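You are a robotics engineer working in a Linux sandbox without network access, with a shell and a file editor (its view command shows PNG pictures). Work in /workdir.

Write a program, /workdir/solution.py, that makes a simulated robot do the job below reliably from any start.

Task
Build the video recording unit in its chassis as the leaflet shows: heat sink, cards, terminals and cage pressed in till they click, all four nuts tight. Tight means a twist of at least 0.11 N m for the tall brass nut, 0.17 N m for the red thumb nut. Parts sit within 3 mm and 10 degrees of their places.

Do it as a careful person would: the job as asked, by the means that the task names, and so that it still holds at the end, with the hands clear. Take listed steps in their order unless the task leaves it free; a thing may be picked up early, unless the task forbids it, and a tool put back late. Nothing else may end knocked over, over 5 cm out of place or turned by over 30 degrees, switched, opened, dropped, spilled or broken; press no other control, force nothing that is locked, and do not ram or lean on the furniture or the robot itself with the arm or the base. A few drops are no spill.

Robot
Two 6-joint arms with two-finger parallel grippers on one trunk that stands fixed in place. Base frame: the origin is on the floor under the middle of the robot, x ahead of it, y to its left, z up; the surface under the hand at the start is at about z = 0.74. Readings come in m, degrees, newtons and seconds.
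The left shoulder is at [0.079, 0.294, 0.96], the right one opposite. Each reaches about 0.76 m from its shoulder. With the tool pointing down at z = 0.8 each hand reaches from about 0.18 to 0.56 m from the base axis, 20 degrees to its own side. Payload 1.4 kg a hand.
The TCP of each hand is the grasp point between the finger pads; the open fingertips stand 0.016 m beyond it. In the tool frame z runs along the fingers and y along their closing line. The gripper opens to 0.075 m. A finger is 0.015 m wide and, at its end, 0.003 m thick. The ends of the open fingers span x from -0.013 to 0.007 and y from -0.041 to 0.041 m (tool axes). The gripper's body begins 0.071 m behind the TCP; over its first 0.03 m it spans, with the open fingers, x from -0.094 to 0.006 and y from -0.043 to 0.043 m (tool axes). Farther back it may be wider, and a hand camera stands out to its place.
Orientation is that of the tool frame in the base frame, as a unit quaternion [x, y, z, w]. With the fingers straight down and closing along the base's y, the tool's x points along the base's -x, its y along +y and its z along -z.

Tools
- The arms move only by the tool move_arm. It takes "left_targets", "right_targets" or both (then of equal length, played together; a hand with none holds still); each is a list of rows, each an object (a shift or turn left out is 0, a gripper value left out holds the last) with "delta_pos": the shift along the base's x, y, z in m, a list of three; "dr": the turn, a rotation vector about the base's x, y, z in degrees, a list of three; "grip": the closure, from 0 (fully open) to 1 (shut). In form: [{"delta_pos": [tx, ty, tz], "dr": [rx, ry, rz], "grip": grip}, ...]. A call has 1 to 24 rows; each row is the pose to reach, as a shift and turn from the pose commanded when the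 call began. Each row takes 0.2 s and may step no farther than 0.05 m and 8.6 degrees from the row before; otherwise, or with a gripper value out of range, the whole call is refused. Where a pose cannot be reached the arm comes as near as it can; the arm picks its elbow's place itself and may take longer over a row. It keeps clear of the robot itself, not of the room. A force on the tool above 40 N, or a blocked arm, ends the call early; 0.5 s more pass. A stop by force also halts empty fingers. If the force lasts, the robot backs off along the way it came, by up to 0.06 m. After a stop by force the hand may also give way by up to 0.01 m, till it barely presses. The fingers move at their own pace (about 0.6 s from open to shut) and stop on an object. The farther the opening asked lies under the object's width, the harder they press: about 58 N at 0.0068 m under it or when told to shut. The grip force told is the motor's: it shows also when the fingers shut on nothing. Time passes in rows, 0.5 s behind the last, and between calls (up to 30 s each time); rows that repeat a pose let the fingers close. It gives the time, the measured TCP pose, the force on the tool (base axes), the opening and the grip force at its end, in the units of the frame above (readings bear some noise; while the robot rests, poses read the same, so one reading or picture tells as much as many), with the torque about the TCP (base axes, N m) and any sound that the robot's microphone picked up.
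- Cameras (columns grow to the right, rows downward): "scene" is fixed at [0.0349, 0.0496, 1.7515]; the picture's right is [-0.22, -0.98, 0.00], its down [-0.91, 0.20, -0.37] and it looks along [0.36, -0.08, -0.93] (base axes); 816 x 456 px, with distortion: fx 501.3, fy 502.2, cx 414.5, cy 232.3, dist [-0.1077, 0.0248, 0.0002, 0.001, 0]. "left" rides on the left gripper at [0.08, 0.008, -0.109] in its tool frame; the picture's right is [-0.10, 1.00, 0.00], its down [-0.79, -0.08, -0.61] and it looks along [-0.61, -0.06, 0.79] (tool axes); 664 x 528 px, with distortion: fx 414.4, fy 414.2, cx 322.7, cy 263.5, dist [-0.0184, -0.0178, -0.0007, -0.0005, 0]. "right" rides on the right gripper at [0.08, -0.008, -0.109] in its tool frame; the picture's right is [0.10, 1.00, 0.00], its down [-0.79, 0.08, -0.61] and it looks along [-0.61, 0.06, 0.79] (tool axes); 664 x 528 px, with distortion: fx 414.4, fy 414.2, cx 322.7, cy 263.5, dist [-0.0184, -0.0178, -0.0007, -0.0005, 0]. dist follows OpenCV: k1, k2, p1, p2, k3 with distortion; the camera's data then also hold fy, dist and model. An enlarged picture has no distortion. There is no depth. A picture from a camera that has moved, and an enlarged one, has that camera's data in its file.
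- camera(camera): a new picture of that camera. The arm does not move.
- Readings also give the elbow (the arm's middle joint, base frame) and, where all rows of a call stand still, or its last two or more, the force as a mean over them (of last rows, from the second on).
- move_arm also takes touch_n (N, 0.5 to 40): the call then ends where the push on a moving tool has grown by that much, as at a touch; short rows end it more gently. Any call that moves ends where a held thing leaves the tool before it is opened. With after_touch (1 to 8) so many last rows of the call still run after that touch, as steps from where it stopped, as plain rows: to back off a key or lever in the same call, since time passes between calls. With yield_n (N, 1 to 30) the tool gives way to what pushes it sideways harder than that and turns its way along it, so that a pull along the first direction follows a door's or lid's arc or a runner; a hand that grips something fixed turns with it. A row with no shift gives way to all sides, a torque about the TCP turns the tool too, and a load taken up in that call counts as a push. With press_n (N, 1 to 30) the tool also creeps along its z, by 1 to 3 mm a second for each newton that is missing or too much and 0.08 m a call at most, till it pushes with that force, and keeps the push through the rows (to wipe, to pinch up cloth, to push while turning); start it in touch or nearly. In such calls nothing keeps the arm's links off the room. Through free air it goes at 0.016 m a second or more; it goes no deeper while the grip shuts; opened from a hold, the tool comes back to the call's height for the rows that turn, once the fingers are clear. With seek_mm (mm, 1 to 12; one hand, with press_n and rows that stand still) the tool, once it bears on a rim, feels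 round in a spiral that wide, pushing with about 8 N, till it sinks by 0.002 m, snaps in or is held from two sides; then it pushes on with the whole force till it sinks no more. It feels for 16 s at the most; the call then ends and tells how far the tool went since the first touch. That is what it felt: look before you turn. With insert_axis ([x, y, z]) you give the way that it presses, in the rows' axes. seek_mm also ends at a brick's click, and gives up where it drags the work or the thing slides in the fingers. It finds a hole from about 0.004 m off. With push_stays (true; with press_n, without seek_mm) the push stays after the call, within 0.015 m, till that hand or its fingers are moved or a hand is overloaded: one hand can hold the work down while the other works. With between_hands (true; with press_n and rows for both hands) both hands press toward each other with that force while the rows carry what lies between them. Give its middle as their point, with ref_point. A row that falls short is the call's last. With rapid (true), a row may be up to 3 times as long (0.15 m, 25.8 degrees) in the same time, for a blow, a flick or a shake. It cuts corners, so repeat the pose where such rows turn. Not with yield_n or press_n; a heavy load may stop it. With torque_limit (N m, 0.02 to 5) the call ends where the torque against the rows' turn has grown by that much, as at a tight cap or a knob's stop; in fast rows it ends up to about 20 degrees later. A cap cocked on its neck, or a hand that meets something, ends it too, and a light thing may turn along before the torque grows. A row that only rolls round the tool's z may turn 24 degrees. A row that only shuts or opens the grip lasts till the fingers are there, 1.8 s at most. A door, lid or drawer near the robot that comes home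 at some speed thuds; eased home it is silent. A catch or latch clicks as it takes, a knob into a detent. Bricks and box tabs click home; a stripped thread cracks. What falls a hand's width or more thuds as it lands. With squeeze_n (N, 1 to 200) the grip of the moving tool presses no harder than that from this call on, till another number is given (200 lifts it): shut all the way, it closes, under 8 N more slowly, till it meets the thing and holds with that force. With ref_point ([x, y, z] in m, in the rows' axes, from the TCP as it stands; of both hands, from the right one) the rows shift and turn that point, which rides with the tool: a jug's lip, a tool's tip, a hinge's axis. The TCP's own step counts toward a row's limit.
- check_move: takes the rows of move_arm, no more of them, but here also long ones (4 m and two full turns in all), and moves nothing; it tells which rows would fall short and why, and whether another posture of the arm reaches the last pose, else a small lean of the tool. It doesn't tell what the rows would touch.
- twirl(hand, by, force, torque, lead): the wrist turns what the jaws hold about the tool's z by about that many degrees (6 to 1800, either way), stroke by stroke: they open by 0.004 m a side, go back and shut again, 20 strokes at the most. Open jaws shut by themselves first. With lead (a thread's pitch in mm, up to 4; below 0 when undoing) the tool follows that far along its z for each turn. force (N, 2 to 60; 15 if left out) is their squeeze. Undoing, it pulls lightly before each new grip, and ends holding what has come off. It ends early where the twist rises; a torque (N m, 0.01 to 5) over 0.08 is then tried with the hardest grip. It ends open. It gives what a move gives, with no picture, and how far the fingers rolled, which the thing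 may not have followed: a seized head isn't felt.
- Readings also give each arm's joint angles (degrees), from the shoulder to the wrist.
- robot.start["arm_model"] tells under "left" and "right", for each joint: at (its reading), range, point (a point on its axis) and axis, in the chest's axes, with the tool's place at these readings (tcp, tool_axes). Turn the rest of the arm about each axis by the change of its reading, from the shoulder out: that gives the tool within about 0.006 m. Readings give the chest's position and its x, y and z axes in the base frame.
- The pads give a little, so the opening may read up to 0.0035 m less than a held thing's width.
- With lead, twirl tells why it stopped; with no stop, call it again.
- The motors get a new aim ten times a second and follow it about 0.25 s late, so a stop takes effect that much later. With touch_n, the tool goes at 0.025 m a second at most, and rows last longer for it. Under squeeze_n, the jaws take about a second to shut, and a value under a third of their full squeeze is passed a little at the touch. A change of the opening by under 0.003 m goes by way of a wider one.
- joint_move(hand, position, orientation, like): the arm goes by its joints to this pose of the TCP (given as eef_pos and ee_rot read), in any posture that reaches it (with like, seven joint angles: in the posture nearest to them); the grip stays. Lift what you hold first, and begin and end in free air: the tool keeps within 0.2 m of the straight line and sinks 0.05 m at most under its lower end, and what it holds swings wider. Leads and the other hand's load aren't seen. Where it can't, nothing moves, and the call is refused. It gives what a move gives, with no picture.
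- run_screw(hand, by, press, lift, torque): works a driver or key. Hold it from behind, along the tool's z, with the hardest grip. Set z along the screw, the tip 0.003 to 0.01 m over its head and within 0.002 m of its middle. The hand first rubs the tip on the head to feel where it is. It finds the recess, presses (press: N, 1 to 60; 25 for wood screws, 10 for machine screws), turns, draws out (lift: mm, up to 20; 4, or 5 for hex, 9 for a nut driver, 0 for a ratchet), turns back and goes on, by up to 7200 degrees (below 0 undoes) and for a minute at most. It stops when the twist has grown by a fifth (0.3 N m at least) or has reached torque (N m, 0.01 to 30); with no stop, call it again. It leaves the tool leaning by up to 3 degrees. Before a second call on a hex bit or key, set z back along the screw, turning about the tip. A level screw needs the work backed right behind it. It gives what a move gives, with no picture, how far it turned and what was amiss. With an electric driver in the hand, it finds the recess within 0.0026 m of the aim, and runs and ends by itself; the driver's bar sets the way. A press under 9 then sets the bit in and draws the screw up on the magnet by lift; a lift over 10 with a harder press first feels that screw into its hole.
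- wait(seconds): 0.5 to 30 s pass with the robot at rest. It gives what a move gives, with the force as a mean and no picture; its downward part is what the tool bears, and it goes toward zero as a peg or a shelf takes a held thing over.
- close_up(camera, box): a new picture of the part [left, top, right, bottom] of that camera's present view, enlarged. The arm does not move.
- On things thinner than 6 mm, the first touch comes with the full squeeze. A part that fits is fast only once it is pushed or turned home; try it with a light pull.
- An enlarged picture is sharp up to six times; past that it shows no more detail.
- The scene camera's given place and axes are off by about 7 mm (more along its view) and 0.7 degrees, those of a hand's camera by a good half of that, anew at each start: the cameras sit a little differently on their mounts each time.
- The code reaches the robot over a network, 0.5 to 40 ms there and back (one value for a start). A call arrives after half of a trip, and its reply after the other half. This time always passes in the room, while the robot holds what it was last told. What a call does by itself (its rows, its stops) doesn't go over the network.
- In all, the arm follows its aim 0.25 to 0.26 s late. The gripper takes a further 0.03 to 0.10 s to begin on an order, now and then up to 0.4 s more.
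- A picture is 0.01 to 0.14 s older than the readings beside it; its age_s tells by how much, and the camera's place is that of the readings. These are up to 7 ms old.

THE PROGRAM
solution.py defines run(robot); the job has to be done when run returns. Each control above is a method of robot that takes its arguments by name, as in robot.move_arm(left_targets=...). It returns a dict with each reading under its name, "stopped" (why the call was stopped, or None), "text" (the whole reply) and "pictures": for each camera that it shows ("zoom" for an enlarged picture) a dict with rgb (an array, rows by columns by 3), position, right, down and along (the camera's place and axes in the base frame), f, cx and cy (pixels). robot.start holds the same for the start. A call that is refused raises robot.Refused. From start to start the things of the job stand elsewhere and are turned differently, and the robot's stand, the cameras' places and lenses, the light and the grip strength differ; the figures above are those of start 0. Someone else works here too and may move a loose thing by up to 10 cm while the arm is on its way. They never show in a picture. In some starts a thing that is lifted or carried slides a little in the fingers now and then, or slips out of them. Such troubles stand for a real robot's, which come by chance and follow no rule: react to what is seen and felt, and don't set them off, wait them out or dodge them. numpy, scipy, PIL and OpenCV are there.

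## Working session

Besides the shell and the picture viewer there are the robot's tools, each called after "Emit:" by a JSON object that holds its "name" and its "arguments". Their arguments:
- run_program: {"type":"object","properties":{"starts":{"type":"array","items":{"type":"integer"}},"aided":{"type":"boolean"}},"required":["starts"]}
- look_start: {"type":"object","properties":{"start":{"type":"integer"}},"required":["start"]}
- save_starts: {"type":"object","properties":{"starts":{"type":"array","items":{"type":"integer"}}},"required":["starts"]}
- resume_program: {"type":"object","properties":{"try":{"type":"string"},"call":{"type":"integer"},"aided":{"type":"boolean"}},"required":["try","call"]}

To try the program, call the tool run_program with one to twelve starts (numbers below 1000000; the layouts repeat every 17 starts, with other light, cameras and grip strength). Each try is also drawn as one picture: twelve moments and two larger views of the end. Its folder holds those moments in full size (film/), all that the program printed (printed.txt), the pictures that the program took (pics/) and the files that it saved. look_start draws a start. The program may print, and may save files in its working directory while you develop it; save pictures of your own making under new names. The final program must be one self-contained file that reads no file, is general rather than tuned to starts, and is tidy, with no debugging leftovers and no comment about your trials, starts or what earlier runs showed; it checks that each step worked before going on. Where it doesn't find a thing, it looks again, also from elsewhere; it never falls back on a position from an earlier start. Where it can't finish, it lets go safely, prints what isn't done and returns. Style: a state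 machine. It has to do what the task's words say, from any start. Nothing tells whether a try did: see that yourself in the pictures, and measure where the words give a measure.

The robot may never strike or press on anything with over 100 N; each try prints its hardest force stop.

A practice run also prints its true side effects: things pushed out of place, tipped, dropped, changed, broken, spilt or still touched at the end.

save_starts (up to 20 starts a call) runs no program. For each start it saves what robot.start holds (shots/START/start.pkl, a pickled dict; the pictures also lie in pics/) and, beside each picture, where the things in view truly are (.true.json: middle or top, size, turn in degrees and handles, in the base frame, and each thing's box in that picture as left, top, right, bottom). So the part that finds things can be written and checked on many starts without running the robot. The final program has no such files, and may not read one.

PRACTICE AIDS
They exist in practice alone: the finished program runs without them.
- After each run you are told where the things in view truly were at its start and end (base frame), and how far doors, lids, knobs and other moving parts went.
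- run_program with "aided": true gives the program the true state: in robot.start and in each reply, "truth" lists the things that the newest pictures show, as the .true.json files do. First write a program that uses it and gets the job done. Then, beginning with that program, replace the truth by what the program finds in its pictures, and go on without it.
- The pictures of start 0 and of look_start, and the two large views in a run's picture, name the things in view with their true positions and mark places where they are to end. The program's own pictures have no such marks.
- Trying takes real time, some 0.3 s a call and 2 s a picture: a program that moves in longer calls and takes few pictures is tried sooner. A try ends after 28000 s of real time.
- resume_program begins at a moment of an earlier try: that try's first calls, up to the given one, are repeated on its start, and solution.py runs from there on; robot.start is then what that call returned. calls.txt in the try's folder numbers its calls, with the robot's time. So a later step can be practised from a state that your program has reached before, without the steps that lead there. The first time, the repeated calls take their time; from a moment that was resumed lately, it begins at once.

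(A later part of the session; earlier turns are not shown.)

```bash
cd /workdir; cat src/a_geometry.py src/b_models.py
```

```text
"""Builds the video recording unit with two soft arms and their hand cameras.

Lengths are in millimetres and angles in degrees. The world frame has its origin on the mat under the middle of
the chassis. Every part is modelled as it sits in the finished unit, with its origin in the middle of its foot.
"""
import functools
import itertools

import cv2
import numpy as np
from scipy.spatial import ConvexHull
from scipy.spatial.transform import Rotation

cv2.setNumThreads(1)

# ---------------------------------------------------------------------------------------------------- geometry

X, Y, Z = np.eye(3)
SIDES = {"left": 1, "right": -1}


def unit(v):
    return np.asarray(v, float) / max(np.linalg.norm(v), 1e-12)


def spin(vector):
    """Rotation matrix of a rotation vector in degrees."""
    return cv2.Rodrigues(np.radians(np.asarray(vector, float)))[0]


def spin_of(R):
    """Rotation vector in degrees of a rotation matrix."""
    return Rotation.from_matrix(R[:3, :3]).as_rotvec(degrees=True)


def angle(a, b):
    return float(np.degrees(np.arccos(np.clip(unit(a) @ unit(b), -1, 1))))


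def pose(p=(0, 0, 0), R=None):
    T = np.eye(4)
    T[:3, 3] = p
    if R is not None:
        T[:3, :3] = R
    return T


def inv(T):
    return pose(-T[:3, :3].T @ T[:3, 3], T[:3, :3].T)


def apply(T, points):
    return np.asarray(points) @ T[:3, :3].T + T[:3, 3]


def shifted(T, d):
    return pose(T[:3, 3] + d, T[:3, :3])


def turned(T, vector, about):
    """The pose T after a turn by a world rotation vector about a world point."""
    R = spin(vector)
    return pose(about + R @ (T[:3, 3] - about), R @ T[:3, :3])


def blend(A, B, s, point=(0, 0, 0)):
    """The pose a share s of the way from A to B, with the given point of the body moving straight."""
    R = spin(s * spin_of(B[:3, :3] @ A[:3, :3].T)) @ A[:3, :3]
    return pose((1 - s) * apply(A, point) + s * apply(B, point) - R @ point, R)


def gap(A, B, point=(0, 0, 0)):
    """Distance of a body point and angle between two poses."""
    return (float(np.linalg.norm(apply(A, point) - apply(B, point))),
            float(np.linalg.norm(spin_of(A[:3, :3] @ B[:3, :3].T))))


def swing(a, b):
    """The smallest rotation vector that turns direction a into direction b."""
    axis = np.cross(a, b)
    if np.linalg.norm(axis) < 1e-9:
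        axis = np.cross(a, X if abs(unit(a)[0]) < 0.9 else Y)
    return unit(axis) * angle(a, b)


class Solid:
    """A convex piece of a model, with the lines on it that a camera may see."""

    def __init__(self, corners, colour, lines=(), barrel=None):
        self.corners = np.array(corners, float)
        self.colour = colour
        self.lines = [np.array(line, float) for line in lines]
        self.barrel = barrel
        planes = ConvexHull(self.corners).equations
        self.planes = planes[np.sort(np.unique(planes.round(5) + 0.0, axis=0, return_index=True)[1])]

    def depth(self, points):
        """Signed distance of points from the solid, negative inside."""
        return (points @ self.planes[:, :3].T + self.planes[:, 3]).max(-1)

    def ridges(self):
        """The straight edges of the hull."""
        on = np.abs(self.corners @ self.planes[:, :3].T + self.planes[:, 3]) < 1e-3
        return [self.corners[[i, j]] for i, j in itertools.combinations(range(len(on)), 2)
                if (on[i] & on[j]).sum() >= 2]


def box(x, y, z, colour, drawn=True):
    corners = np.array(list(itertools.product(x, y, z)), float)
    lines = [corners[[i, i + bit]] for i in range(8) for bit in (1, 2, 4) if not i & bit]
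    return Solid(corners, colour, lines if drawn else ())


def span(middle, length):
    return middle - length / 2, middle + length / 2


def ring(centre, radius, axis=2, count=32):
    a = np.linspace(0, 2 * np.pi, count + 1)
    return np.asarray(centre) + radius * np.roll(np.c_[0 * a, np.cos(a), np.sin(a)], axis, 1)


def barrel(foot, radius, length, colour, axis=2):
    ends = np.array([foot, foot + length * np.eye(3)[axis]], float)
    corners = np.vstack([ring(e, radius, axis, 12)[:-1] for e in ends])
    return Solid(corners, colour, [ring(e, radius, axis) for e in ends], (ends, radius))


def patch(x, y, z):
    """The outline of an upright or level rectangle; one of the three ranges is a single number."""
    corners = np.array(list(itertools.product(*map(np.atleast_1d, (x, y, z)))), float)
    return corners[[0, 1, 3, 2, 0]]


def socket(middle, opening, z, wall, chamfer, colour):
    """Four walls round an opening whose mouth is chamfered."""
    section = [(0, z[0]), (wall, z[0]), (wall, z[1]), (chamfer, z[1]), (0, z[1] - chamfer)]
    solids = []
    for axis, sign in itertools.product((0, 1), (-1, 1)):
        def rail(out, height, extra):
            ends = np.tile([*middle, height], (2, 1)).astype(float)
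            ends[:, axis] += sign * (opening[axis] / 2 + out)
            ends[:, 1 - axis] += span(0, opening[1 - axis] + 2 * extra)
            return ends

        lines = [rail(out, height, out) for out, height in section]
        lines += [np.array([lines[1][axis ^ (sign > 0)], lines[2][axis ^ (sign > 0)]])]
        solids.append(Solid(np.vstack([rail(*s, wall) for s in section]), colour, lines))
    return solids


def along(lines, step):
    """Evenly spaced points on polylines, with their tangents."""
    points, tangents = [np.zeros((0, 3))], [np.zeros((0, 3))]
    for line in lines:
        d = np.diff(line, axis=0)
        length = np.linalg.norm(d, axis=1)
        run = np.r_[0, np.cumsum(length)]
        count = max(int(round(run[-1] / step)), 1 if len(line) == 2 else 8)
        s = (np.arange(count) + 0.5) / count * run[-1]
        k = np.searchsorted(run, s) - 1
        tangents.append(d[k] / length[k, None])
        points.append(line[k] + tangents[-1] * (s - run[k])[:, None])
    return np.vstack(points), np.vstack(tangents)


class Model:
    """A rigid thing made of convex solids, with marks (polylines) drawn on it."""

    def __init__(self, solids, marks=(), step=1.5, halo=0.8):
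        self.solids, self.step, self.halo = solids, step, halo
        self.planes = np.vstack([s.planes for s in solids]).astype(np.float32)
        self.first = np.cumsum([0] + [len(s.planes) for s in solids])[:-1]
        self.corners = np.vstack([s.corners for s in solids])
        self.low, self.high = self.corners.min(0), self.corners.max(0)
        self.middle = (self.low + self.high) / 2
        self.radius = float(np.linalg.norm(self.corners - self.middle, axis=1).max())
        self.skin = np.vstack([self.corners, along([r for s in solids for r in s.ridges()], 4.0)[0]])
        self.marks = marks
        self._edges = None

    def depths(self, points):
        points = np.asarray(points, np.float32)
        return np.maximum.reduceat(points @ self.planes[:, :3].T + self.planes[:, 3], self.first, axis=1)

    def depth(self, points):
        return self.depths(points).min(1)

    def edges(self):
        """Points and tangents on the creases, colour borders and marks."""
        if self._edges is None:
            p, t = along([line for s in self.solids for line in s.lines], self.step)
            u = np.cross(t, np.where(np.abs(t[:, 2:]) > 0.9, X, Z))
            u /= np.linalg.norm(u, axis=1, keepdims=True)
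            v = np.cross(t, u)
            colours = np.unique([s.colour for s in self.solids], return_inverse=True)[1]
            around = []
            for a, b in ((1, 1), (1, -1), (-1, -1), (-1, 1)):
                d = self.depths(p + 0.45 * (a * u + b * v))
                around.append(np.where(d.min(1) < 0, colours[d.argmin(1)], -1))
            around = np.array(around)
            flush = ((around == np.roll(around, 1, 0)).sum(0) == 2) & ((around < 0).sum(0) == 2)
            keep = (around < 0).any(0) & ~flush
            keep &= self._first_of_its_place(p)
            mp, mt = along(self.marks, self.step)
            self._edges = np.vstack([p[keep], mp]), np.vstack([t[keep], mt])
        return self._edges

    @staticmethod
    def _first_of_its_place(points):
        keep = np.zeros(len(points), bool)
        keep[np.unique(points.round(1) + 0.0, axis=0, return_index=True)[1]] = True
        return keep

    def outline(self, eye):
        """The edges, with the flanks of round solids as seen from the eye (model frame)."""
        lines = []
        for s in self.solids:
            if s.barrel:
                ends, radius = s.barrel
                side = radius * unit(np.cross(ends[1] - ends[0], eye - ends[0]))
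                lines += [ends + side, ends - side]
        p, t = along(lines, self.step)
        return np.vstack([self.edges()[0], p]), np.vstack([self.edges()[1], t])

    def entry(self, eye, points, grow=0.0):
        """For each ray from the eye to a point and each solid: the share of the way at which it enters (or inf)."""
        start = (self.planes[:, :3] @ eye + self.planes[:, 3] - grow).astype(np.float32)
        rate = np.asarray(points - eye, np.float32) @ self.planes[:, :3].T
        with np.errstate(divide="ignore", invalid="ignore"):
            cross = -start / rate
        enter = np.maximum.reduceat(np.where(rate < 0, cross, 0), self.first, axis=1)
        leave = np.minimum.reduceat(np.where(rate >= 0, cross, np.inf), self.first, axis=1)
        return np.where(enter < leave, enter, np.inf)

    def hides(self, eye, points, grow=-0.12):
        return self.entry(eye, points, grow).min(1) < 1

# ------------------------------------------------------------------------------------------------------ models

TABLE_Z, TABLE_FRONT = -10.0, -295.0
MAT = ((-254.3, 92.9), (-325.8, 291.5))
FLOOR_Z, BOARD_Z, PCB = 5.0, 9.0, 1.6
BOARD_AT = np.array([10.0, 35.0, BOARD_Z])
STUDS = ((30.0, -5.0), (-24.0, 75.0))
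STUD_TOP = 20.2
POSTS = ((53.0, -24.5), (-53.0, -24.5))
SHOULDER_Z, POST_TOP = 82.0, 93.0
LID_HEIGHT, LID_WALL = 67.0, 2.0


def at(x, y, z):
    return np.array([x, y, z], float)


def block(middle, size, z, colour, drawn=True):
    return box(span(middle[0], size[0]), span(middle[1], size[1]), z, colour, drawn)


def fence(middle, size, wall, z, colour):
    """Four plain walls of the given outer size."""
    (x, y), (a, b) = middle, size
    return [solid for s in (-0.5, 0.5) for solid in (block((x + s * (a - wall), y), (wall, b), z, colour),
                                                     block((x, y + s * (b - wall)), (a - 2 * wall, wall), z, colour))]


def chassis_solids():
    floor = (FLOOR_Z, BOARD_Z)
    solids = [block((0, 0), (125, 185), (0, FLOOR_Z), "grey")]
    solids += fence((0, 0), (130, 190), 2.5, (0, 24.5), "black") + fence((0, 0), (146, 206), 7.7, (0, 6), "wood")
    for x, y in STUDS:
        solids += [barrel(at(x, y, FLOOR_Z), 3.8, 4, "brass"), barrel(at(x, y, BOARD_Z), 1.9, 10, "brass")]
    for x, y in POSTS:
        solids += [barrel(at(x, y, FLOOR_Z), 4.35, SHOULDER_Z - FLOOR_Z, "steel"),
                   barrel(at(x, y, SHOULDER_Z), 2.45, POST_TOP - SHOULDER_Z, "steel")]
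    for x, y in ((50, 79), (48, 41), (6, 35), (-30, -9), (-30, 29)):
        solids.append(barrel(at(x, y, FLOOR_Z), 3.8, floor[1] - floor[0], "black"))
    for s in (-1, 1):
        solids += [block((0, -60 + 29.1 * s), (60, 2.6), (FLOOR_Z, 15), "black"),
                   block((56.15 * s, -60), (2.6, 40), (FLOOR_Z, 15), "black")]
    solids += socket((-48, 40), (11.8, 41.7), (FLOOR_Z, 19.5), 2.1, 1.7, "black")
    return solids + socket((-58, 40), (4.4, 41.7), (FLOOR_Z, 19.2), 2.1, 1.7, "black")


HOLDERS = {
    "power card": ((-170, 262.8), (43.8, 3.8), 10), "terminal a": ((-170, 202.8), (8.6, 24.5), 5),
    "terminal b": ((-170, 137.8), (8.6, 24.5), 5), "coin cell": ((-170, 77.8), (21.8, 5), 10),
    "fan": ((-132, 17.8), (11.8, 41.8), 6), "filter": ((-195, 17.8), (4.8, 41.8), 14),
    "memory card": ((-75, 167.8), (3.8, 55.8), 10), "disk a": ((-160, -157.2), (101.8, 16.8), 9.5),
    "disk b": ((-160, -222.2), (101.8, 16.8), 9.5)}


def mat_solids():
    solids = [box(*MAT, (TABLE_Z, 0), "mat")] + [block((32, y), (70, 6), (0, 7.7), "wood") for y in (199.8, 259.8)]
    for middle, opening, height in HOLDERS.values():
        solids += fence(middle, np.add(opening, 9.2), 4.6, (0, height), "wood")
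    return solids


def board_model():
    def slot(middle, outer, top, colour):
        return socket(middle, np.subtract(outer, 5.2), (PCB, top), 2.6, 1.5, colour)

    solids = [block((0, 0), (94, 108), (0, PCB), "pcb"), block((-4, 4), (24, 24), (PCB, 2.5), "steel"),
              block((-3, -24), (7.5, 12), (PCB, 14.7), "yellow")]
    solids += [block((x, -24), (5.25, 12), (PCB, 14.7), "black") for x in (-9.375, 3.375)]
    solids += slot((-38, -8), (8.4, 60.4), 8.7, "white") + slot((10, 42), (48.4, 8.4), 8.6, "black")
    solids += slot((-16, -40), (26, 9), 8.7, "black") + slot((-4, 4), (38.2, 38.2), 4.6, "black")
    solids += slot((36, 22), (11.3, 27.4), 7.4, "green") + slot((36, -10), (11.3, 27.4), 7.4, "green")
    chips = ((41, 46, 6, 6), (39, -42, 8, 10), (22, 12, 6, 10), (22, -6, 6, 8), (16, -22, 6, 8), (16, 29.5, 10, 7),
             (0, 29.5, 6, 7), (-16, 29.5, 8, 7), (-28, -0.5, 4, 19), (-38, -46, 10, 6))
    solids += [block(c[:2], c[2:], (PCB, 2.05), "black") for c in chips]
    return Model(solids, [ring(at(x, y, BOARD_Z + PCB) - BOARD_AT, r) for x, y in STUDS for r in (2.6, 5.1)])


def terminal_model():
    places = 4.6 * np.arange(-2, 3)
    return Model([block((0, 0), (10, 24), (6.3, 18.5), "green"), block((0, 0), (5.4, 21.6), (0, 6.3), "green")],
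                 [ring(at(0, y, 18.6), 1.5, 2, 16) for y in places]
                 + [patch(-5.05, span(y, 2.8), (8.3, 12.5)) for y in places], 0.6)


def cage_model():
    solids = [block((0, 0), (108, 54), (0, 2.3), "teal"), block((0, 0), (44, 3.8), (2.3, 40), "teal")]
    return Model(solids + [s for y in (-16, 16) for s in socket((0, y), (102.2, 16.6), (2.3, 22), 2.8, 1.5, "teal")])


def lid_model():
    under = LID_HEIGHT - LID_WALL
    solids = fence((0, 0), (137, 197), LID_WALL, (0, under), "black")
    solids += [block((0, 0), (137, 197), (under, LID_HEIGHT), "black")]
    solids += [block((5.8 * k, 0), (2.8, 90), (LID_HEIGHT, 83), "steel") for k in range(-2, 3)]
    return Model(solids, [ring(at(x, y, LID_HEIGHT), 3) for x, y in POSTS], 2.0)


CHASSIS = Model(chassis_solids(), step=2.0)
FIXTURES = Model(mat_solids(), step=2.0)
KIT = Model(CHASSIS.solids + FIXTURES.solids, step=2.0)
SURROUNDINGS = Model([box((-55, 300), (312, 700), (TABLE_Z, 55), "tray"), box((-270, 90), (-700, -352), (TABLE_Z, 45), "tray"),
                      box((95, 400), (-700, -300), (TABLE_Z, 40), "cloth"),
                      Solid([(x, y, z) for x, z in ((100, TABLE_Z), (175, 260), (260, TABLE_Z)) for y in (-200, 200)], "paper")])
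MODELS = {
    "board": board_model(),
    "brass nut": Model([barrel(at(0, 0, 0), 5.6, 12.8, "brass"), barrel(at(0, 0, 12.8), 8, 9.2, "brass")],
                       [ring(at(0, 0, z), 2.5) for z in (0, 22)], 0.6),
    "coin cell": Model([barrel(at(0, -1.6, 10), 10, 3.2, "steel", 1)], step=0.7),
    "heat sink": Model([block((0, 0), (32, 32), (0, 4.2), "steel")]
                       + [block((0, 30 * (k / 7 - 0.5)), (32, 2), (4.2, 18.5), "steel") for k in range(8)], step=1.0),
    "power card": Model([block((0, 0), (42, 2), (0, 32), "red"), block((0, 0), (16, 10), (10.5, 28.5), "yellow")]
                        + [block((x, 0), (6, 4.7), (10.5, 28.5), "black") for x in (-15, 15)], step=0.7),
    "memory card": Model([block((0, 0), (2, 54), (0, 28), "blue")]
                         + [block((0, 12.7 * (k - 1.5)), (4.4, 10), (10, 25), "black") for k in range(4)], step=1.0),
    "terminal": terminal_model(),
    "fan": Model([block((0, 0), (10, 40), (0, 40), "black")],
                 [ring(at(x, 0, 20), r, 0) for x in (-5, 5) for r in (8.5, 19)], 1.0),
    "filter": Model([block((0, 0), (3, 40), (0, 56), "blue")], [patch(x, span(0, 34.5), (3, 42)) for x in (-1.5, 1.5)], 1.0),
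    "cage": cage_model(),
    "disk": Model([block((0, 0), (100, 15), (0, 70), "black")]),
    "lid": lid_model(),
    "red nut": Model([barrel(at(0, 0, 0), 8, 4, "red"), barrel(at(0, 0, 4), 12, 10, "red")],
                     [ring(at(0, 0, z), 2.9) for z in (0, 14)], 0.6)}

# The finger's sections from its tip back: z, the x of its slanted edge and its thickness.
FINGER = ((16, -5.2, 2.8), (0.5, -18.7, 5.4), (-11, -31.5, 7.4), (-34, -60, 17), (-47, -94, 23.5), (-68, -94, 23.5))
FINGER_FRONT, WIDEST = 6.0, 75.0


def finger_solids(width):
    return [Solid([(x, sign * (width / 2 + y), z) for z, back, thick in pair for x in (FINGER_FRONT, back) for y in (0, thick)],
                  "hand") for sign in (-1, 1) for pair in zip(FINGER, FINGER[1:])]


def body_solids(side):
    eye = 8 * SIDES[side]
    cube = at(86, eye, -116) + np.array(list(itertools.product((-11.5, 11.5), repeat=3))) @ spin(37.6 * Y)
    return [box((-94, 6), (-43, 43), (-86, -56), "hand"), box((-94, -70), (-20, 20), (-112, -86), "hand"),
            barrel(at(-44, 0, -205), 30, 120, "hand"), box((-15, 80), span(eye, 11), (-122, -110), "hand"),
            Solid(cube, "hand")]


@functools.lru_cache(64)
def hand_cover(width):
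    """What the hand hides from its own camera."""
    return Model(finger_solids(width) + [box((-94, 6), (-43 - width / 4, 43 + width / 4), (-86, -54), "hand")], halo=1.0)


def finger_outlines(width):
    """The lines that bound both fingers in the picture of their own camera."""
    lines = ([(-5.13, 0, 16), (-18.66, 0, 0.5), (-38.18, 1.96, -17), (-60.14, 0.16, -34)],
             [(6, 2.81, 15.36), (6, 7.41, -11.11), (6, 16.43, -33)], [(6, 2, 16), (6, 0, 16), (-5.13, 0, 16)])
    marks = [(np.array(line) + width / 2 * Y) * (1, sign, 1) for line in lines for sign in (-1, 1)]
    return Model([box((-1, 1), (-1, 1), (40, 41), "hand", False)], marks, 0.8)
```

```bash
cd /workdir; cat src/c_vision.py src/d_kinematics.py src/e_world.py
```

```text
# ------------------------------------------------------------------------------------------------------ vision

EDGE_CONTRAST = 0.02
DIRECTIONS = 8
HAND_SIZE, HAND_FOCUS, HAND_CENTRE = np.array([664, 528]), 414.4, np.array([322.7, 263.5])


class View:
    """A pinhole picture. T is the pose of its camera in whatever frame the caller works in."""

    def __init__(self, picture, T=None):
        self.rgb = picture["rgb"]
        self.f, self.centre = picture["f"], np.array([picture["cx"], picture["cy"]])
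        if "dist" in picture:
            given, wanted = (np.array([[self.f, 0, self.centre[0]], [0, fy, self.centre[1]], [0, 0, 1]])
                             for fy in (picture["fy"], self.f))
            maps = cv2.initUndistortRectifyMap(given, np.asarray(picture["dist"]), None, wanted,
                                               self.rgb.shape[1::-1], cv2.CV_32FC1)
            self.rgb = cv2.remap(self.rgb, *maps, cv2.INTER_CUBIC, borderMode=cv2.BORDER_REPLICATE)
        self.size = np.array(self.rgb.shape[1::-1])
        self.told = pose(1000 * np.asarray(picture["position"]), Rotation.from_matrix(
            np.array([picture["right"], picture["down"], picture["along"]]).T).as_matrix())
        self.T = self.told if T is None else T
        self._tensors, self._planes = {}, {}

    def pixels(self, points):
        q = apply(inv(self.T), points)
        return self.centre + self.f * q[..., :2] / np.maximum(q[..., 2:], 1.0)

    def inside(self, pixels, margin=3):
        return ((pixels > margin) & (pixels < self.size - 1 - margin)).all(-1)

    def rays(self, pixels):
        d = (np.asarray(pixels, float) - self.centre) / self.f
        return np.concatenate([d, np.ones_like(d[..., :1])], -1) @ self.T[:3, :3].T

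    def on_level(self, pixels, z):
        d = self.rays(pixels)
        return self.T[:3, 3] + d * (z - self.T[2, 3]) / np.minimum(d[..., 2:], -0.05)

    def tensor(self, level):
        """The colour structure tensor of the picture, halved so many times."""
        if level not in self._tensors:
            image = np.log(self.rgb.astype(np.float32) + 25)
            for _ in range(level):
                image = cv2.pyrDown(image)
            image = cv2.GaussianBlur(image, (0, 0), 0.8 if level == 0 else 0.4)
            gx, gy = (cv2.Scharr(image, cv2.CV_32F, *d, scale=1 / 32) for d in ((1, 0), (0, 1)))
            self._tensors[level] = np.dstack([(a * b).mean(2) for a, b in ((gx, gx), (gx, gy), (gy, gy))])
        return self._tensors[level]

    def edge_planes(self, level):
        """For each of some directions, how much more a pixel is an edge with that normal than its surroundings."""
        if level not in self._planes:
            J, planes = self.tensor(level), []
            for a in np.arange(DIRECTIONS) * np.pi / DIRECTIONS:
                across = J @ np.float32([np.cos(a) ** 2, np.sin(2 * a), np.sin(a) ** 2])
                strength = across / (across + (2 * EDGE_CONTRAST) ** 2) * (across / (J[..., 0] + J[..., 2] + 1e-9)) ** 3
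                planes.append(strength - 0.5 * cv2.blur(strength, (9, 9)))
            self._planes[level] = np.array(planes)
        return self._planes[level]

    def crossings(self, pixels, normals, reach):
        """Edges met along each normal within reach pixels: their offsets and their strengths (0 to 1)."""
        level = int(np.clip(np.log2(max(reach, 1) / 6), 0, 3))
        scale = 2 ** level
        steps = np.arange(-np.ceil(reach / scale) - 1, np.ceil(reach / scale) + 1.1, 0.7)
        grid = (pixels[:, None] / scale + steps[:, None] * normals[:, None]).astype(np.float32)
        J = cv2.remap(self.tensor(level), grid[..., 0], grid[..., 1], cv2.INTER_CUBIC)
        nx, ny = normals[:, :1], normals[:, 1:]
        across = np.maximum(J[..., 0] * nx * nx + 2 * J[..., 1] * nx * ny + J[..., 2] * ny * ny, 1e-10)
        share = np.clip(across / (np.abs(J[..., 0] + J[..., 2]) + 1e-9), 0, 1)
        g = np.log(across)
        before, here, after = g[:, :-2], g[:, 1:-1], g[:, 2:]
        strength = (across / (across + EDGE_CONTRAST ** 2) * share ** 4)[:, 1:-1]
        strength = np.where((here > before) & (here >= after), strength, 0)
        offset = steps[1:-1] + 0.35 * np.clip((after - before) / np.maximum(2 * here - before - after, 1e-6), -1, 1)
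        best = np.argsort(-strength, axis=1)[:, :5]
        return scale * np.take_along_axis(offset, best, 1), np.take_along_axis(strength, best, 1)


def seen_edges(model, T, view, covers=(), most=600):
    """The model's edge points and tangents (model frame) that show in a view. covers: (model, pose) in front."""
    eye = apply(inv(T), view.T[:3, 3])
    p, t = model.outline(eye)
    sight = (p - eye) / np.linalg.norm(p - eye, axis=1, keepdims=True)
    keep = view.inside(view.pixels(apply(T, p))) & (np.abs((sight * t).sum(1)) < 0.97)
    keep &= apply(inv(view.T) @ T, p)[:, 2] > 20
    p, t = p[keep], t[keep]
    if len(p) > 3 * most:
        pick = np.random.default_rng(0).permutation(len(p))[:3 * most]
        p, t = p[pick], t[pick]
    for other, where in [(model, T), *covers]:
        if len(p):
            local = inv(where) @ T
            keep = ~other.hides(apply(local, eye), apply(local, p), -0.12 if other is model else other.halo)
            p, t = p[keep], t[keep]
    return p, t


def image_normals(view, points, tangents):
    here = view.pixels(points)
    d = view.pixels(points + 0.1 * tangents) - here
    return here, d[:, ::-1] * (1, -1) / (np.linalg.norm(d, axis=1, keepdims=True) + 1e-12)


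def pixel_rates(view, points, normals, about):
    """How far each point moves along its image normal for a shift (mm) and a turn (degrees) about a point."""
    q = apply(inv(view.T), points)
    g = view.f / q[:, 2:] * np.c_[normals, -(normals * q[:, :2]).sum(1) / q[:, 2]] @ view.T[:3, :3].T
    return np.c_[g, np.radians(np.cross(points - about, g))]


def nearest_crossing(offsets, strengths, now, sigma):
    """Soft choice among the edges met: the way still to go, and how much it counts."""
    w = strengths * np.exp(-0.5 * ((offsets - now[:, None]) / sigma) ** 2)
    total = w.sum(1)
    return (w * offsets).sum(1) / (total + 1e-9) - now, total / (total + 0.3)


def trust(shift, turn):
    """Information matrix of a pose known to so many mm and degrees (numbers or triples)."""
    return np.diag(1 / np.r_[np.broadcast_to(shift, 3), np.broadcast_to(turn, 3)].astype(float) ** 2)


class Fit:
    """A pose, the share of the model's edges found there, their number and the pose's information matrix."""

    def __init__(self, T, score=0.0, count=0, info=None):
        self.T, self.score, self.count, self.info = T, score, count, info


def fit(model, views, T, prior, blurs=(2.0, 1.0, 0.5, 0.25), covers=(), about=None, anchor=None, most=600):
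    """Pulls a model onto the edges in the views, from far (blurs, in mm) to near.

    prior is the information on the pose anchor (T if none), for shifts of and turns about the point about.
    """
    anchor = T if anchor is None else anchor
    local = model.middle if about is None else apply(inv(T), about)
    result = Fit(T, info=prior)
    for blur in blurs:
        groups = []
        for view in views:
            p, t = seen_edges(model, T, view, covers, most)
            if len(p) > 3:
                world = apply(T, p)
                pixels, normals = image_normals(view, world, t @ T[:3, :3].T)
                sigma = max(blur * view.f / np.median(apply(inv(view.T), world)[:, 2]), 0.7)
                groups.append((view, p, pixels, normals, sigma, view.crossings(pixels, normals, 3 * sigma)))
        if not groups:
            return Fit(T, info=prior)
        for _ in range(5):
            centre = apply(T, local)
            off = np.r_[centre - apply(anchor, local), spin_of(T[:3, :3] @ anchor[:3, :3].T)]
            H, b, found = prior.copy(), -prior @ off, []
            for view, p, pixels, normals, sigma, (offsets, strengths) in groups:
                world = apply(T, p)
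                now = ((view.pixels(world) - pixels) * normals).sum(1)
                way, weight = nearest_crossing(offsets, strengths, now, sigma)
                J = pixel_rates(view, world, normals, centre)
                w = weight / (1.5 * sigma) ** 2 * min(1.0, 150 / len(p))
                H += J.T @ (J * w[:, None])
                b += J.T @ (w * way)
                found.append((strengths * np.exp(-0.5 * ((offsets - now[:, None]) / (1.3 * sigma)) ** 2)).max(1))
            step = 1.3 * np.linalg.solve(H, b)
            T = shifted(turned(T, step[3:], centre), step[:3])
        found = np.concatenate(found)
        result = Fit(T, float(found.mean()), len(found), H)
    return result


def slide(model, view, poses, reach, cell, covers=(), most=250):
    """Slides each pose across the picture by up to reach mm, in steps of about cell mm: [(score, pose)], best first."""
    depth = apply(inv(view.T) @ poses[0], model.middle)[2]
    level = int(np.clip(np.round(np.log2(cell * view.f / depth)), 0, 4))
    scale = 2 ** level
    r = int(np.ceil(reach * view.f / depth / scale))
    planes = np.pad(view.edge_planes(level), ((0, 0), (r + 1, r + 1), (r + 1, r + 1)))
    windows = np.lib.stride_tricks.sliding_window_view(planes, (2 * r + 1, 2 * r + 1), (1, 2))
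    results = []
    for T in poses:
        p, t = seen_edges(model, T, view, covers, most)
        if len(p) < 12:
            continue
        pixels, normals = image_normals(view, apply(T, p), t @ T[:3, :3].T)
        direction = np.round(np.arctan2(normals[:, 1], normals[:, 0]) / np.pi * DIRECTIONS).astype(int) % DIRECTIONS
        u, v = np.round(pixels / scale).astype(int).T + 1
        weight = np.bincount(direction)[direction] ** -0.4
        scores = np.tensordot((weight / weight.sum()).astype(np.float32), windows[direction, v, u], 1)
        dv, du = np.unravel_index(scores.argmax(), scores.shape)
        way = view.T[:3, :3] @ [du - r, dv - r, 0] * scale * np.median(apply(inv(view.T) @ T, p)[:, 2]) / view.f
        results.append((float(scores.max()), shifted(T, way)))
    return sorted(results, key=lambda item: -item[0])

# -------------------------------------------------------------------------------------------------- kinematics

SHOULDER, SHOULDER_OUT, UPPER, FORE, WRIST = np.array([60.0, 300.0, 960.0]), 20.0, 264.0, 252.24, 74.0
FLANGE = np.array([-44.0, 0.0, -166.3])
JOINT_LOW = np.array([-115.0, -80.0, 16.0, -69.0, -82.0, -112.0])
JOINT_HIGH = np.array([115.0, 110.0, 155.0, 97.0, 82.0, 112.0])
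DOWN = np.diag([-1.0, 1.0, -1.0])


def chain(side, q):
    """The tool's pose and each joint's point and axis (base frame) for joint angles: waist, shoulder, elbow,
    wrist pitch, wrist yaw and roll."""
    q = np.radians(q)
    out, across = np.array([np.cos(q[0]), np.sin(q[0]), 0]), np.array([-np.sin(q[0]), np.cos(q[0]), 0])
    lean = np.cumsum(q[1:4])[:, None]
    links = np.sin(lean) * out + np.cos(lean) * Z
    base = SHOULDER * (1, SIDES[side], 1)
    points = np.cumsum([base, SHOULDER_OUT * out, *(links * [[UPPER], [FORE], [WRIST]]), 0 * Z], axis=0)
    hinge = np.cos(lean[2]) * out - np.sin(lean[2]) * Z
    z, sideways = np.cos(q[4]) * links[2] + np.sin(q[4]) * across, np.cos(q[4]) * across - np.sin(q[4]) * links[2]
    R = np.array([np.cos(q[5]) * hinge + np.sin(q[5]) * sideways, np.cos(q[5]) * sideways - np.sin(q[5]) * hinge, z]).T
    return pose(points[4] - R @ FLANGE, R), points, np.array([Z, across, across, across, -hinge, z])


def joints(side, T):
    """Joint angles for tool poses (base frame; one or a stack). Out of reach, the elbow's angle is 0."""
    x, z = T[..., :3, 0], T[..., :3, 2]
    w = T[..., :3, 3] + T[..., :3, :3] @ FLANGE - SHOULDER * (1, SIDES[side], 1)
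    waist = np.arctan2(w[..., 1], w[..., 0])
    c, s = np.cos(waist), np.sin(waist)
    yaw = np.arcsin(np.clip(c * z[..., 1] - s * z[..., 0], -1, 1))
    lean = np.arctan2(c * z[..., 0] + s * z[..., 1], z[..., 2]) % (2 * np.pi)
    u = np.hypot(w[..., 0], w[..., 1]) - SHOULDER_OUT - WRIST * np.sin(lean)
    v = w[..., 2] - WRIST * np.cos(lean)
    elbow = np.arccos(np.clip((u * u + v * v - UPPER ** 2 - FORE ** 2) / (2 * UPPER * FORE), -1, 1))
    shoulder = np.arctan2(u, v) - np.arctan2(FORE * np.sin(elbow), UPPER + FORE * np.cos(elbow))
    x_out, x_across = c * x[..., 0] + s * x[..., 1], c * x[..., 1] - s * x[..., 0]
    roll = np.arctan2(np.cos(yaw) * x_across - np.sin(yaw) * (np.sin(lean) * x_out + np.cos(lean) * x[..., 2]),
                      np.cos(lean) * x_out - np.sin(lean) * x[..., 2])
    return np.degrees(np.stack([waist, shoulder, elbow, lean - shoulder - elbow, yaw, roll], -1))


def leeway(q):
    """Degrees by which the joint nearest to its limit stays inside it."""
    return np.minimum(q - JOINT_LOW, JOINT_HIGH - q).min(-1)


def jacobian(side, q, point=None):
    """Shift (mm) of the TCP or another point of the tool, and turn (degrees), for a degree of each joint."""
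    T, points, axes = chain(side, q)
    return np.vstack([np.radians(np.cross(axes, (T[:3, 3] if point is None else point) - points)).T, axes.T])

# ------------------------------------------------------------------------------------------------- free space

GRID_LOW, GRID_SIZE = np.array([-440, -640]), np.array([880, 1280])
RINGS = (0, 1, 2, 3, 5, 8, 12, 18)
HERE = np.eye(4)


def stamp(heights, model, T):
    """Raises a height map (tenths of a mm, one cell for each mm) to the top of a model."""
    for solid in model.solids:
        corners = apply(T, solid.corners)[:, :2] - GRID_LOW
        low, high = (np.clip(np.round(v).astype(int), 0, GRID_SIZE) for v in (corners.min(0), corners.max(0) + 1))
        x, y = np.ogrid[low[0]:high[0], low[1]:high[1]]
        top, bottom = np.full((x.size, y.size), 1e3), -1e3
        for a, b, c, d in solid.planes @ inv(T):
            level = -(a * (x + GRID_LOW[0]) + b * (y + GRID_LOW[1]) + d - 0.3 * np.hypot(a, b))
            if c >= -1e-6:
                top = np.minimum(top, level / max(c, 1e-6))
            else:
                bottom = np.maximum(bottom, level / c)
        window = heights[low[0]:high[0], low[1]:high[1]]
        window[:] = np.maximum(window, np.where(top > bottom, 10 * top, -1e4))


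@functools.cache
def bare_heights():
    heights = np.full(GRID_SIZE, 10 * TABLE_Z, np.int16)
    heights[:int(TABLE_FRONT) - GRID_LOW[0] - 15] = -2000
    stamp(heights, KIT, HERE)
    stamp(heights, SURROUNDINGS, HERE)
    return heights


def ground(points):
    """The height of the mat or the table at these places."""
    x, y = np.asarray(points)[..., 0], np.asarray(points)[..., 1]
    return np.where((x > MAT[0][0]) & (x < MAT[0][1]) & (y > MAT[1][0]) & (y < MAT[1][1]), 0.0, TABLE_Z)


class Relief:
    """The highest thing within each of some distances from every place on the table."""

    def __init__(self, things=()):
        heights = bare_heights().copy()
        for model, T in things:
            stamp(heights, model, T)
        levels = [heights]
        for r in range(1, RINGS[-1] + 1):
            heights = cv2.dilate(heights, cv2.getStructuringElement((cv2.MORPH_CROSS, cv2.MORPH_RECT)[r % 2], (3, 3)))
            if r in RINGS:
                levels.append(heights)
        self.levels = cv2.merge(levels).reshape(-1, len(RINGS))

    @staticmethod
    def cells(points):
        x, y = (np.clip(points[..., k] + (0.5 - GRID_LOW[k]), 0, GRID_SIZE[k] - 1).astype(np.int32) for k in (0, 1))
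        return x * GRID_SIZE[1] + y

    def height(self, points, ring=0):
        return self.levels[self.cells(points), ring] / 10

    def clearance(self, points):
        """How far points are from the nearest thing, up to the widest ring; negative under a surface."""
        over = points[..., 2:].astype(np.float32) - np.float32(0.1) * self.levels.take(self.cells(points), 0)
        nearest = np.minimum(over[..., 0], RINGS[-1])
        for k in range(1, len(RINGS)):
            nearest = np.minimum(nearest, np.maximum(over[..., k], RINGS[k - 1] + 0.5))
        return nearest

    def room(self, poses, shell):
        """The least clearance, beyond their allowances, of a shell's points at each of a stack of poses."""
        result = [np.zeros(0)]
        count = max(60000 // len(shell), 1)
        for k in range(0, len(poses), count):
            T = np.asarray(poses[k:k + count], np.float32)
            points = shell[:, :3] @ T[:, :3, :3].transpose(0, 2, 1) + T[:, None, :3, 3]
            result.append((self.clearance(points) - shell[:, 3]).min(1))
        return np.concatenate(result)

    def shows(self, eye, points):
        """Whether points are in plain sight from the eye."""
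        way = eye - points
        probes = points + np.arange(12, 160, 7)[:, None, None] * way
        return (self.height(probes, 2) < probes[..., 2]).all(0)


def surface(solids, spacing):
    """Points spread over the faces of solids."""
    points = []
    for solid in solids:
        for a, b, c in solid.corners[ConvexHull(solid.corners).simplices]:
            n = int(2 * max(np.linalg.norm(b - a), np.linalg.norm(c - a)) / spacing) + 1
            u, v = np.array([(i, j) for i in range(n + 1) for j in range(n + 1 - i)]).T[..., None] / n
            points.append(a + u * (b - a) + v * (c - a))
    ridges = along([ridge for solid in solids for ridge in solid.ridges()], spacing)[0]
    points = np.vstack([ridges, *points])
    first = np.unique(np.floor(points / spacing), axis=0, return_index=True)[1]
    return np.vstack([solid.corners for solid in solids] + [points[first]])


def shell_of(points, allowance):
    return np.c_[points, np.broadcast_to(allowance, len(points))].astype(np.float32)


@functools.cache
def hand_parts(side, rough):
    """Points on one finger and on the rest of the hand, each with the clearance that it needs at the least."""
    finger, body = finger_solids(0)[len(FINGER) - 1:], body_solids(side)
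    if rough:
        points = [np.unique(np.vstack([s.corners for s in solids]), axis=0) for solids in (finger[:4], body[-1:])]
    else:
        points = [np.vstack([surface(finger[:2], 3), surface(finger[2:], 7)]), surface(body, 9)]
    return [shell_of(p, np.interp(-p[:, 2], (-16, 0, 15, 60, 200), (0, 0.3, 1.5, 3.5, 6))) for p in points]


def hand_shell(side, width, rough=False):
    finger, body = hand_parts(side, rough)
    finger = finger + np.float32([0, width / 2, 0, 0])
    return np.vstack([finger, finger * np.float32([1, -1, 1, 1]), body])
```

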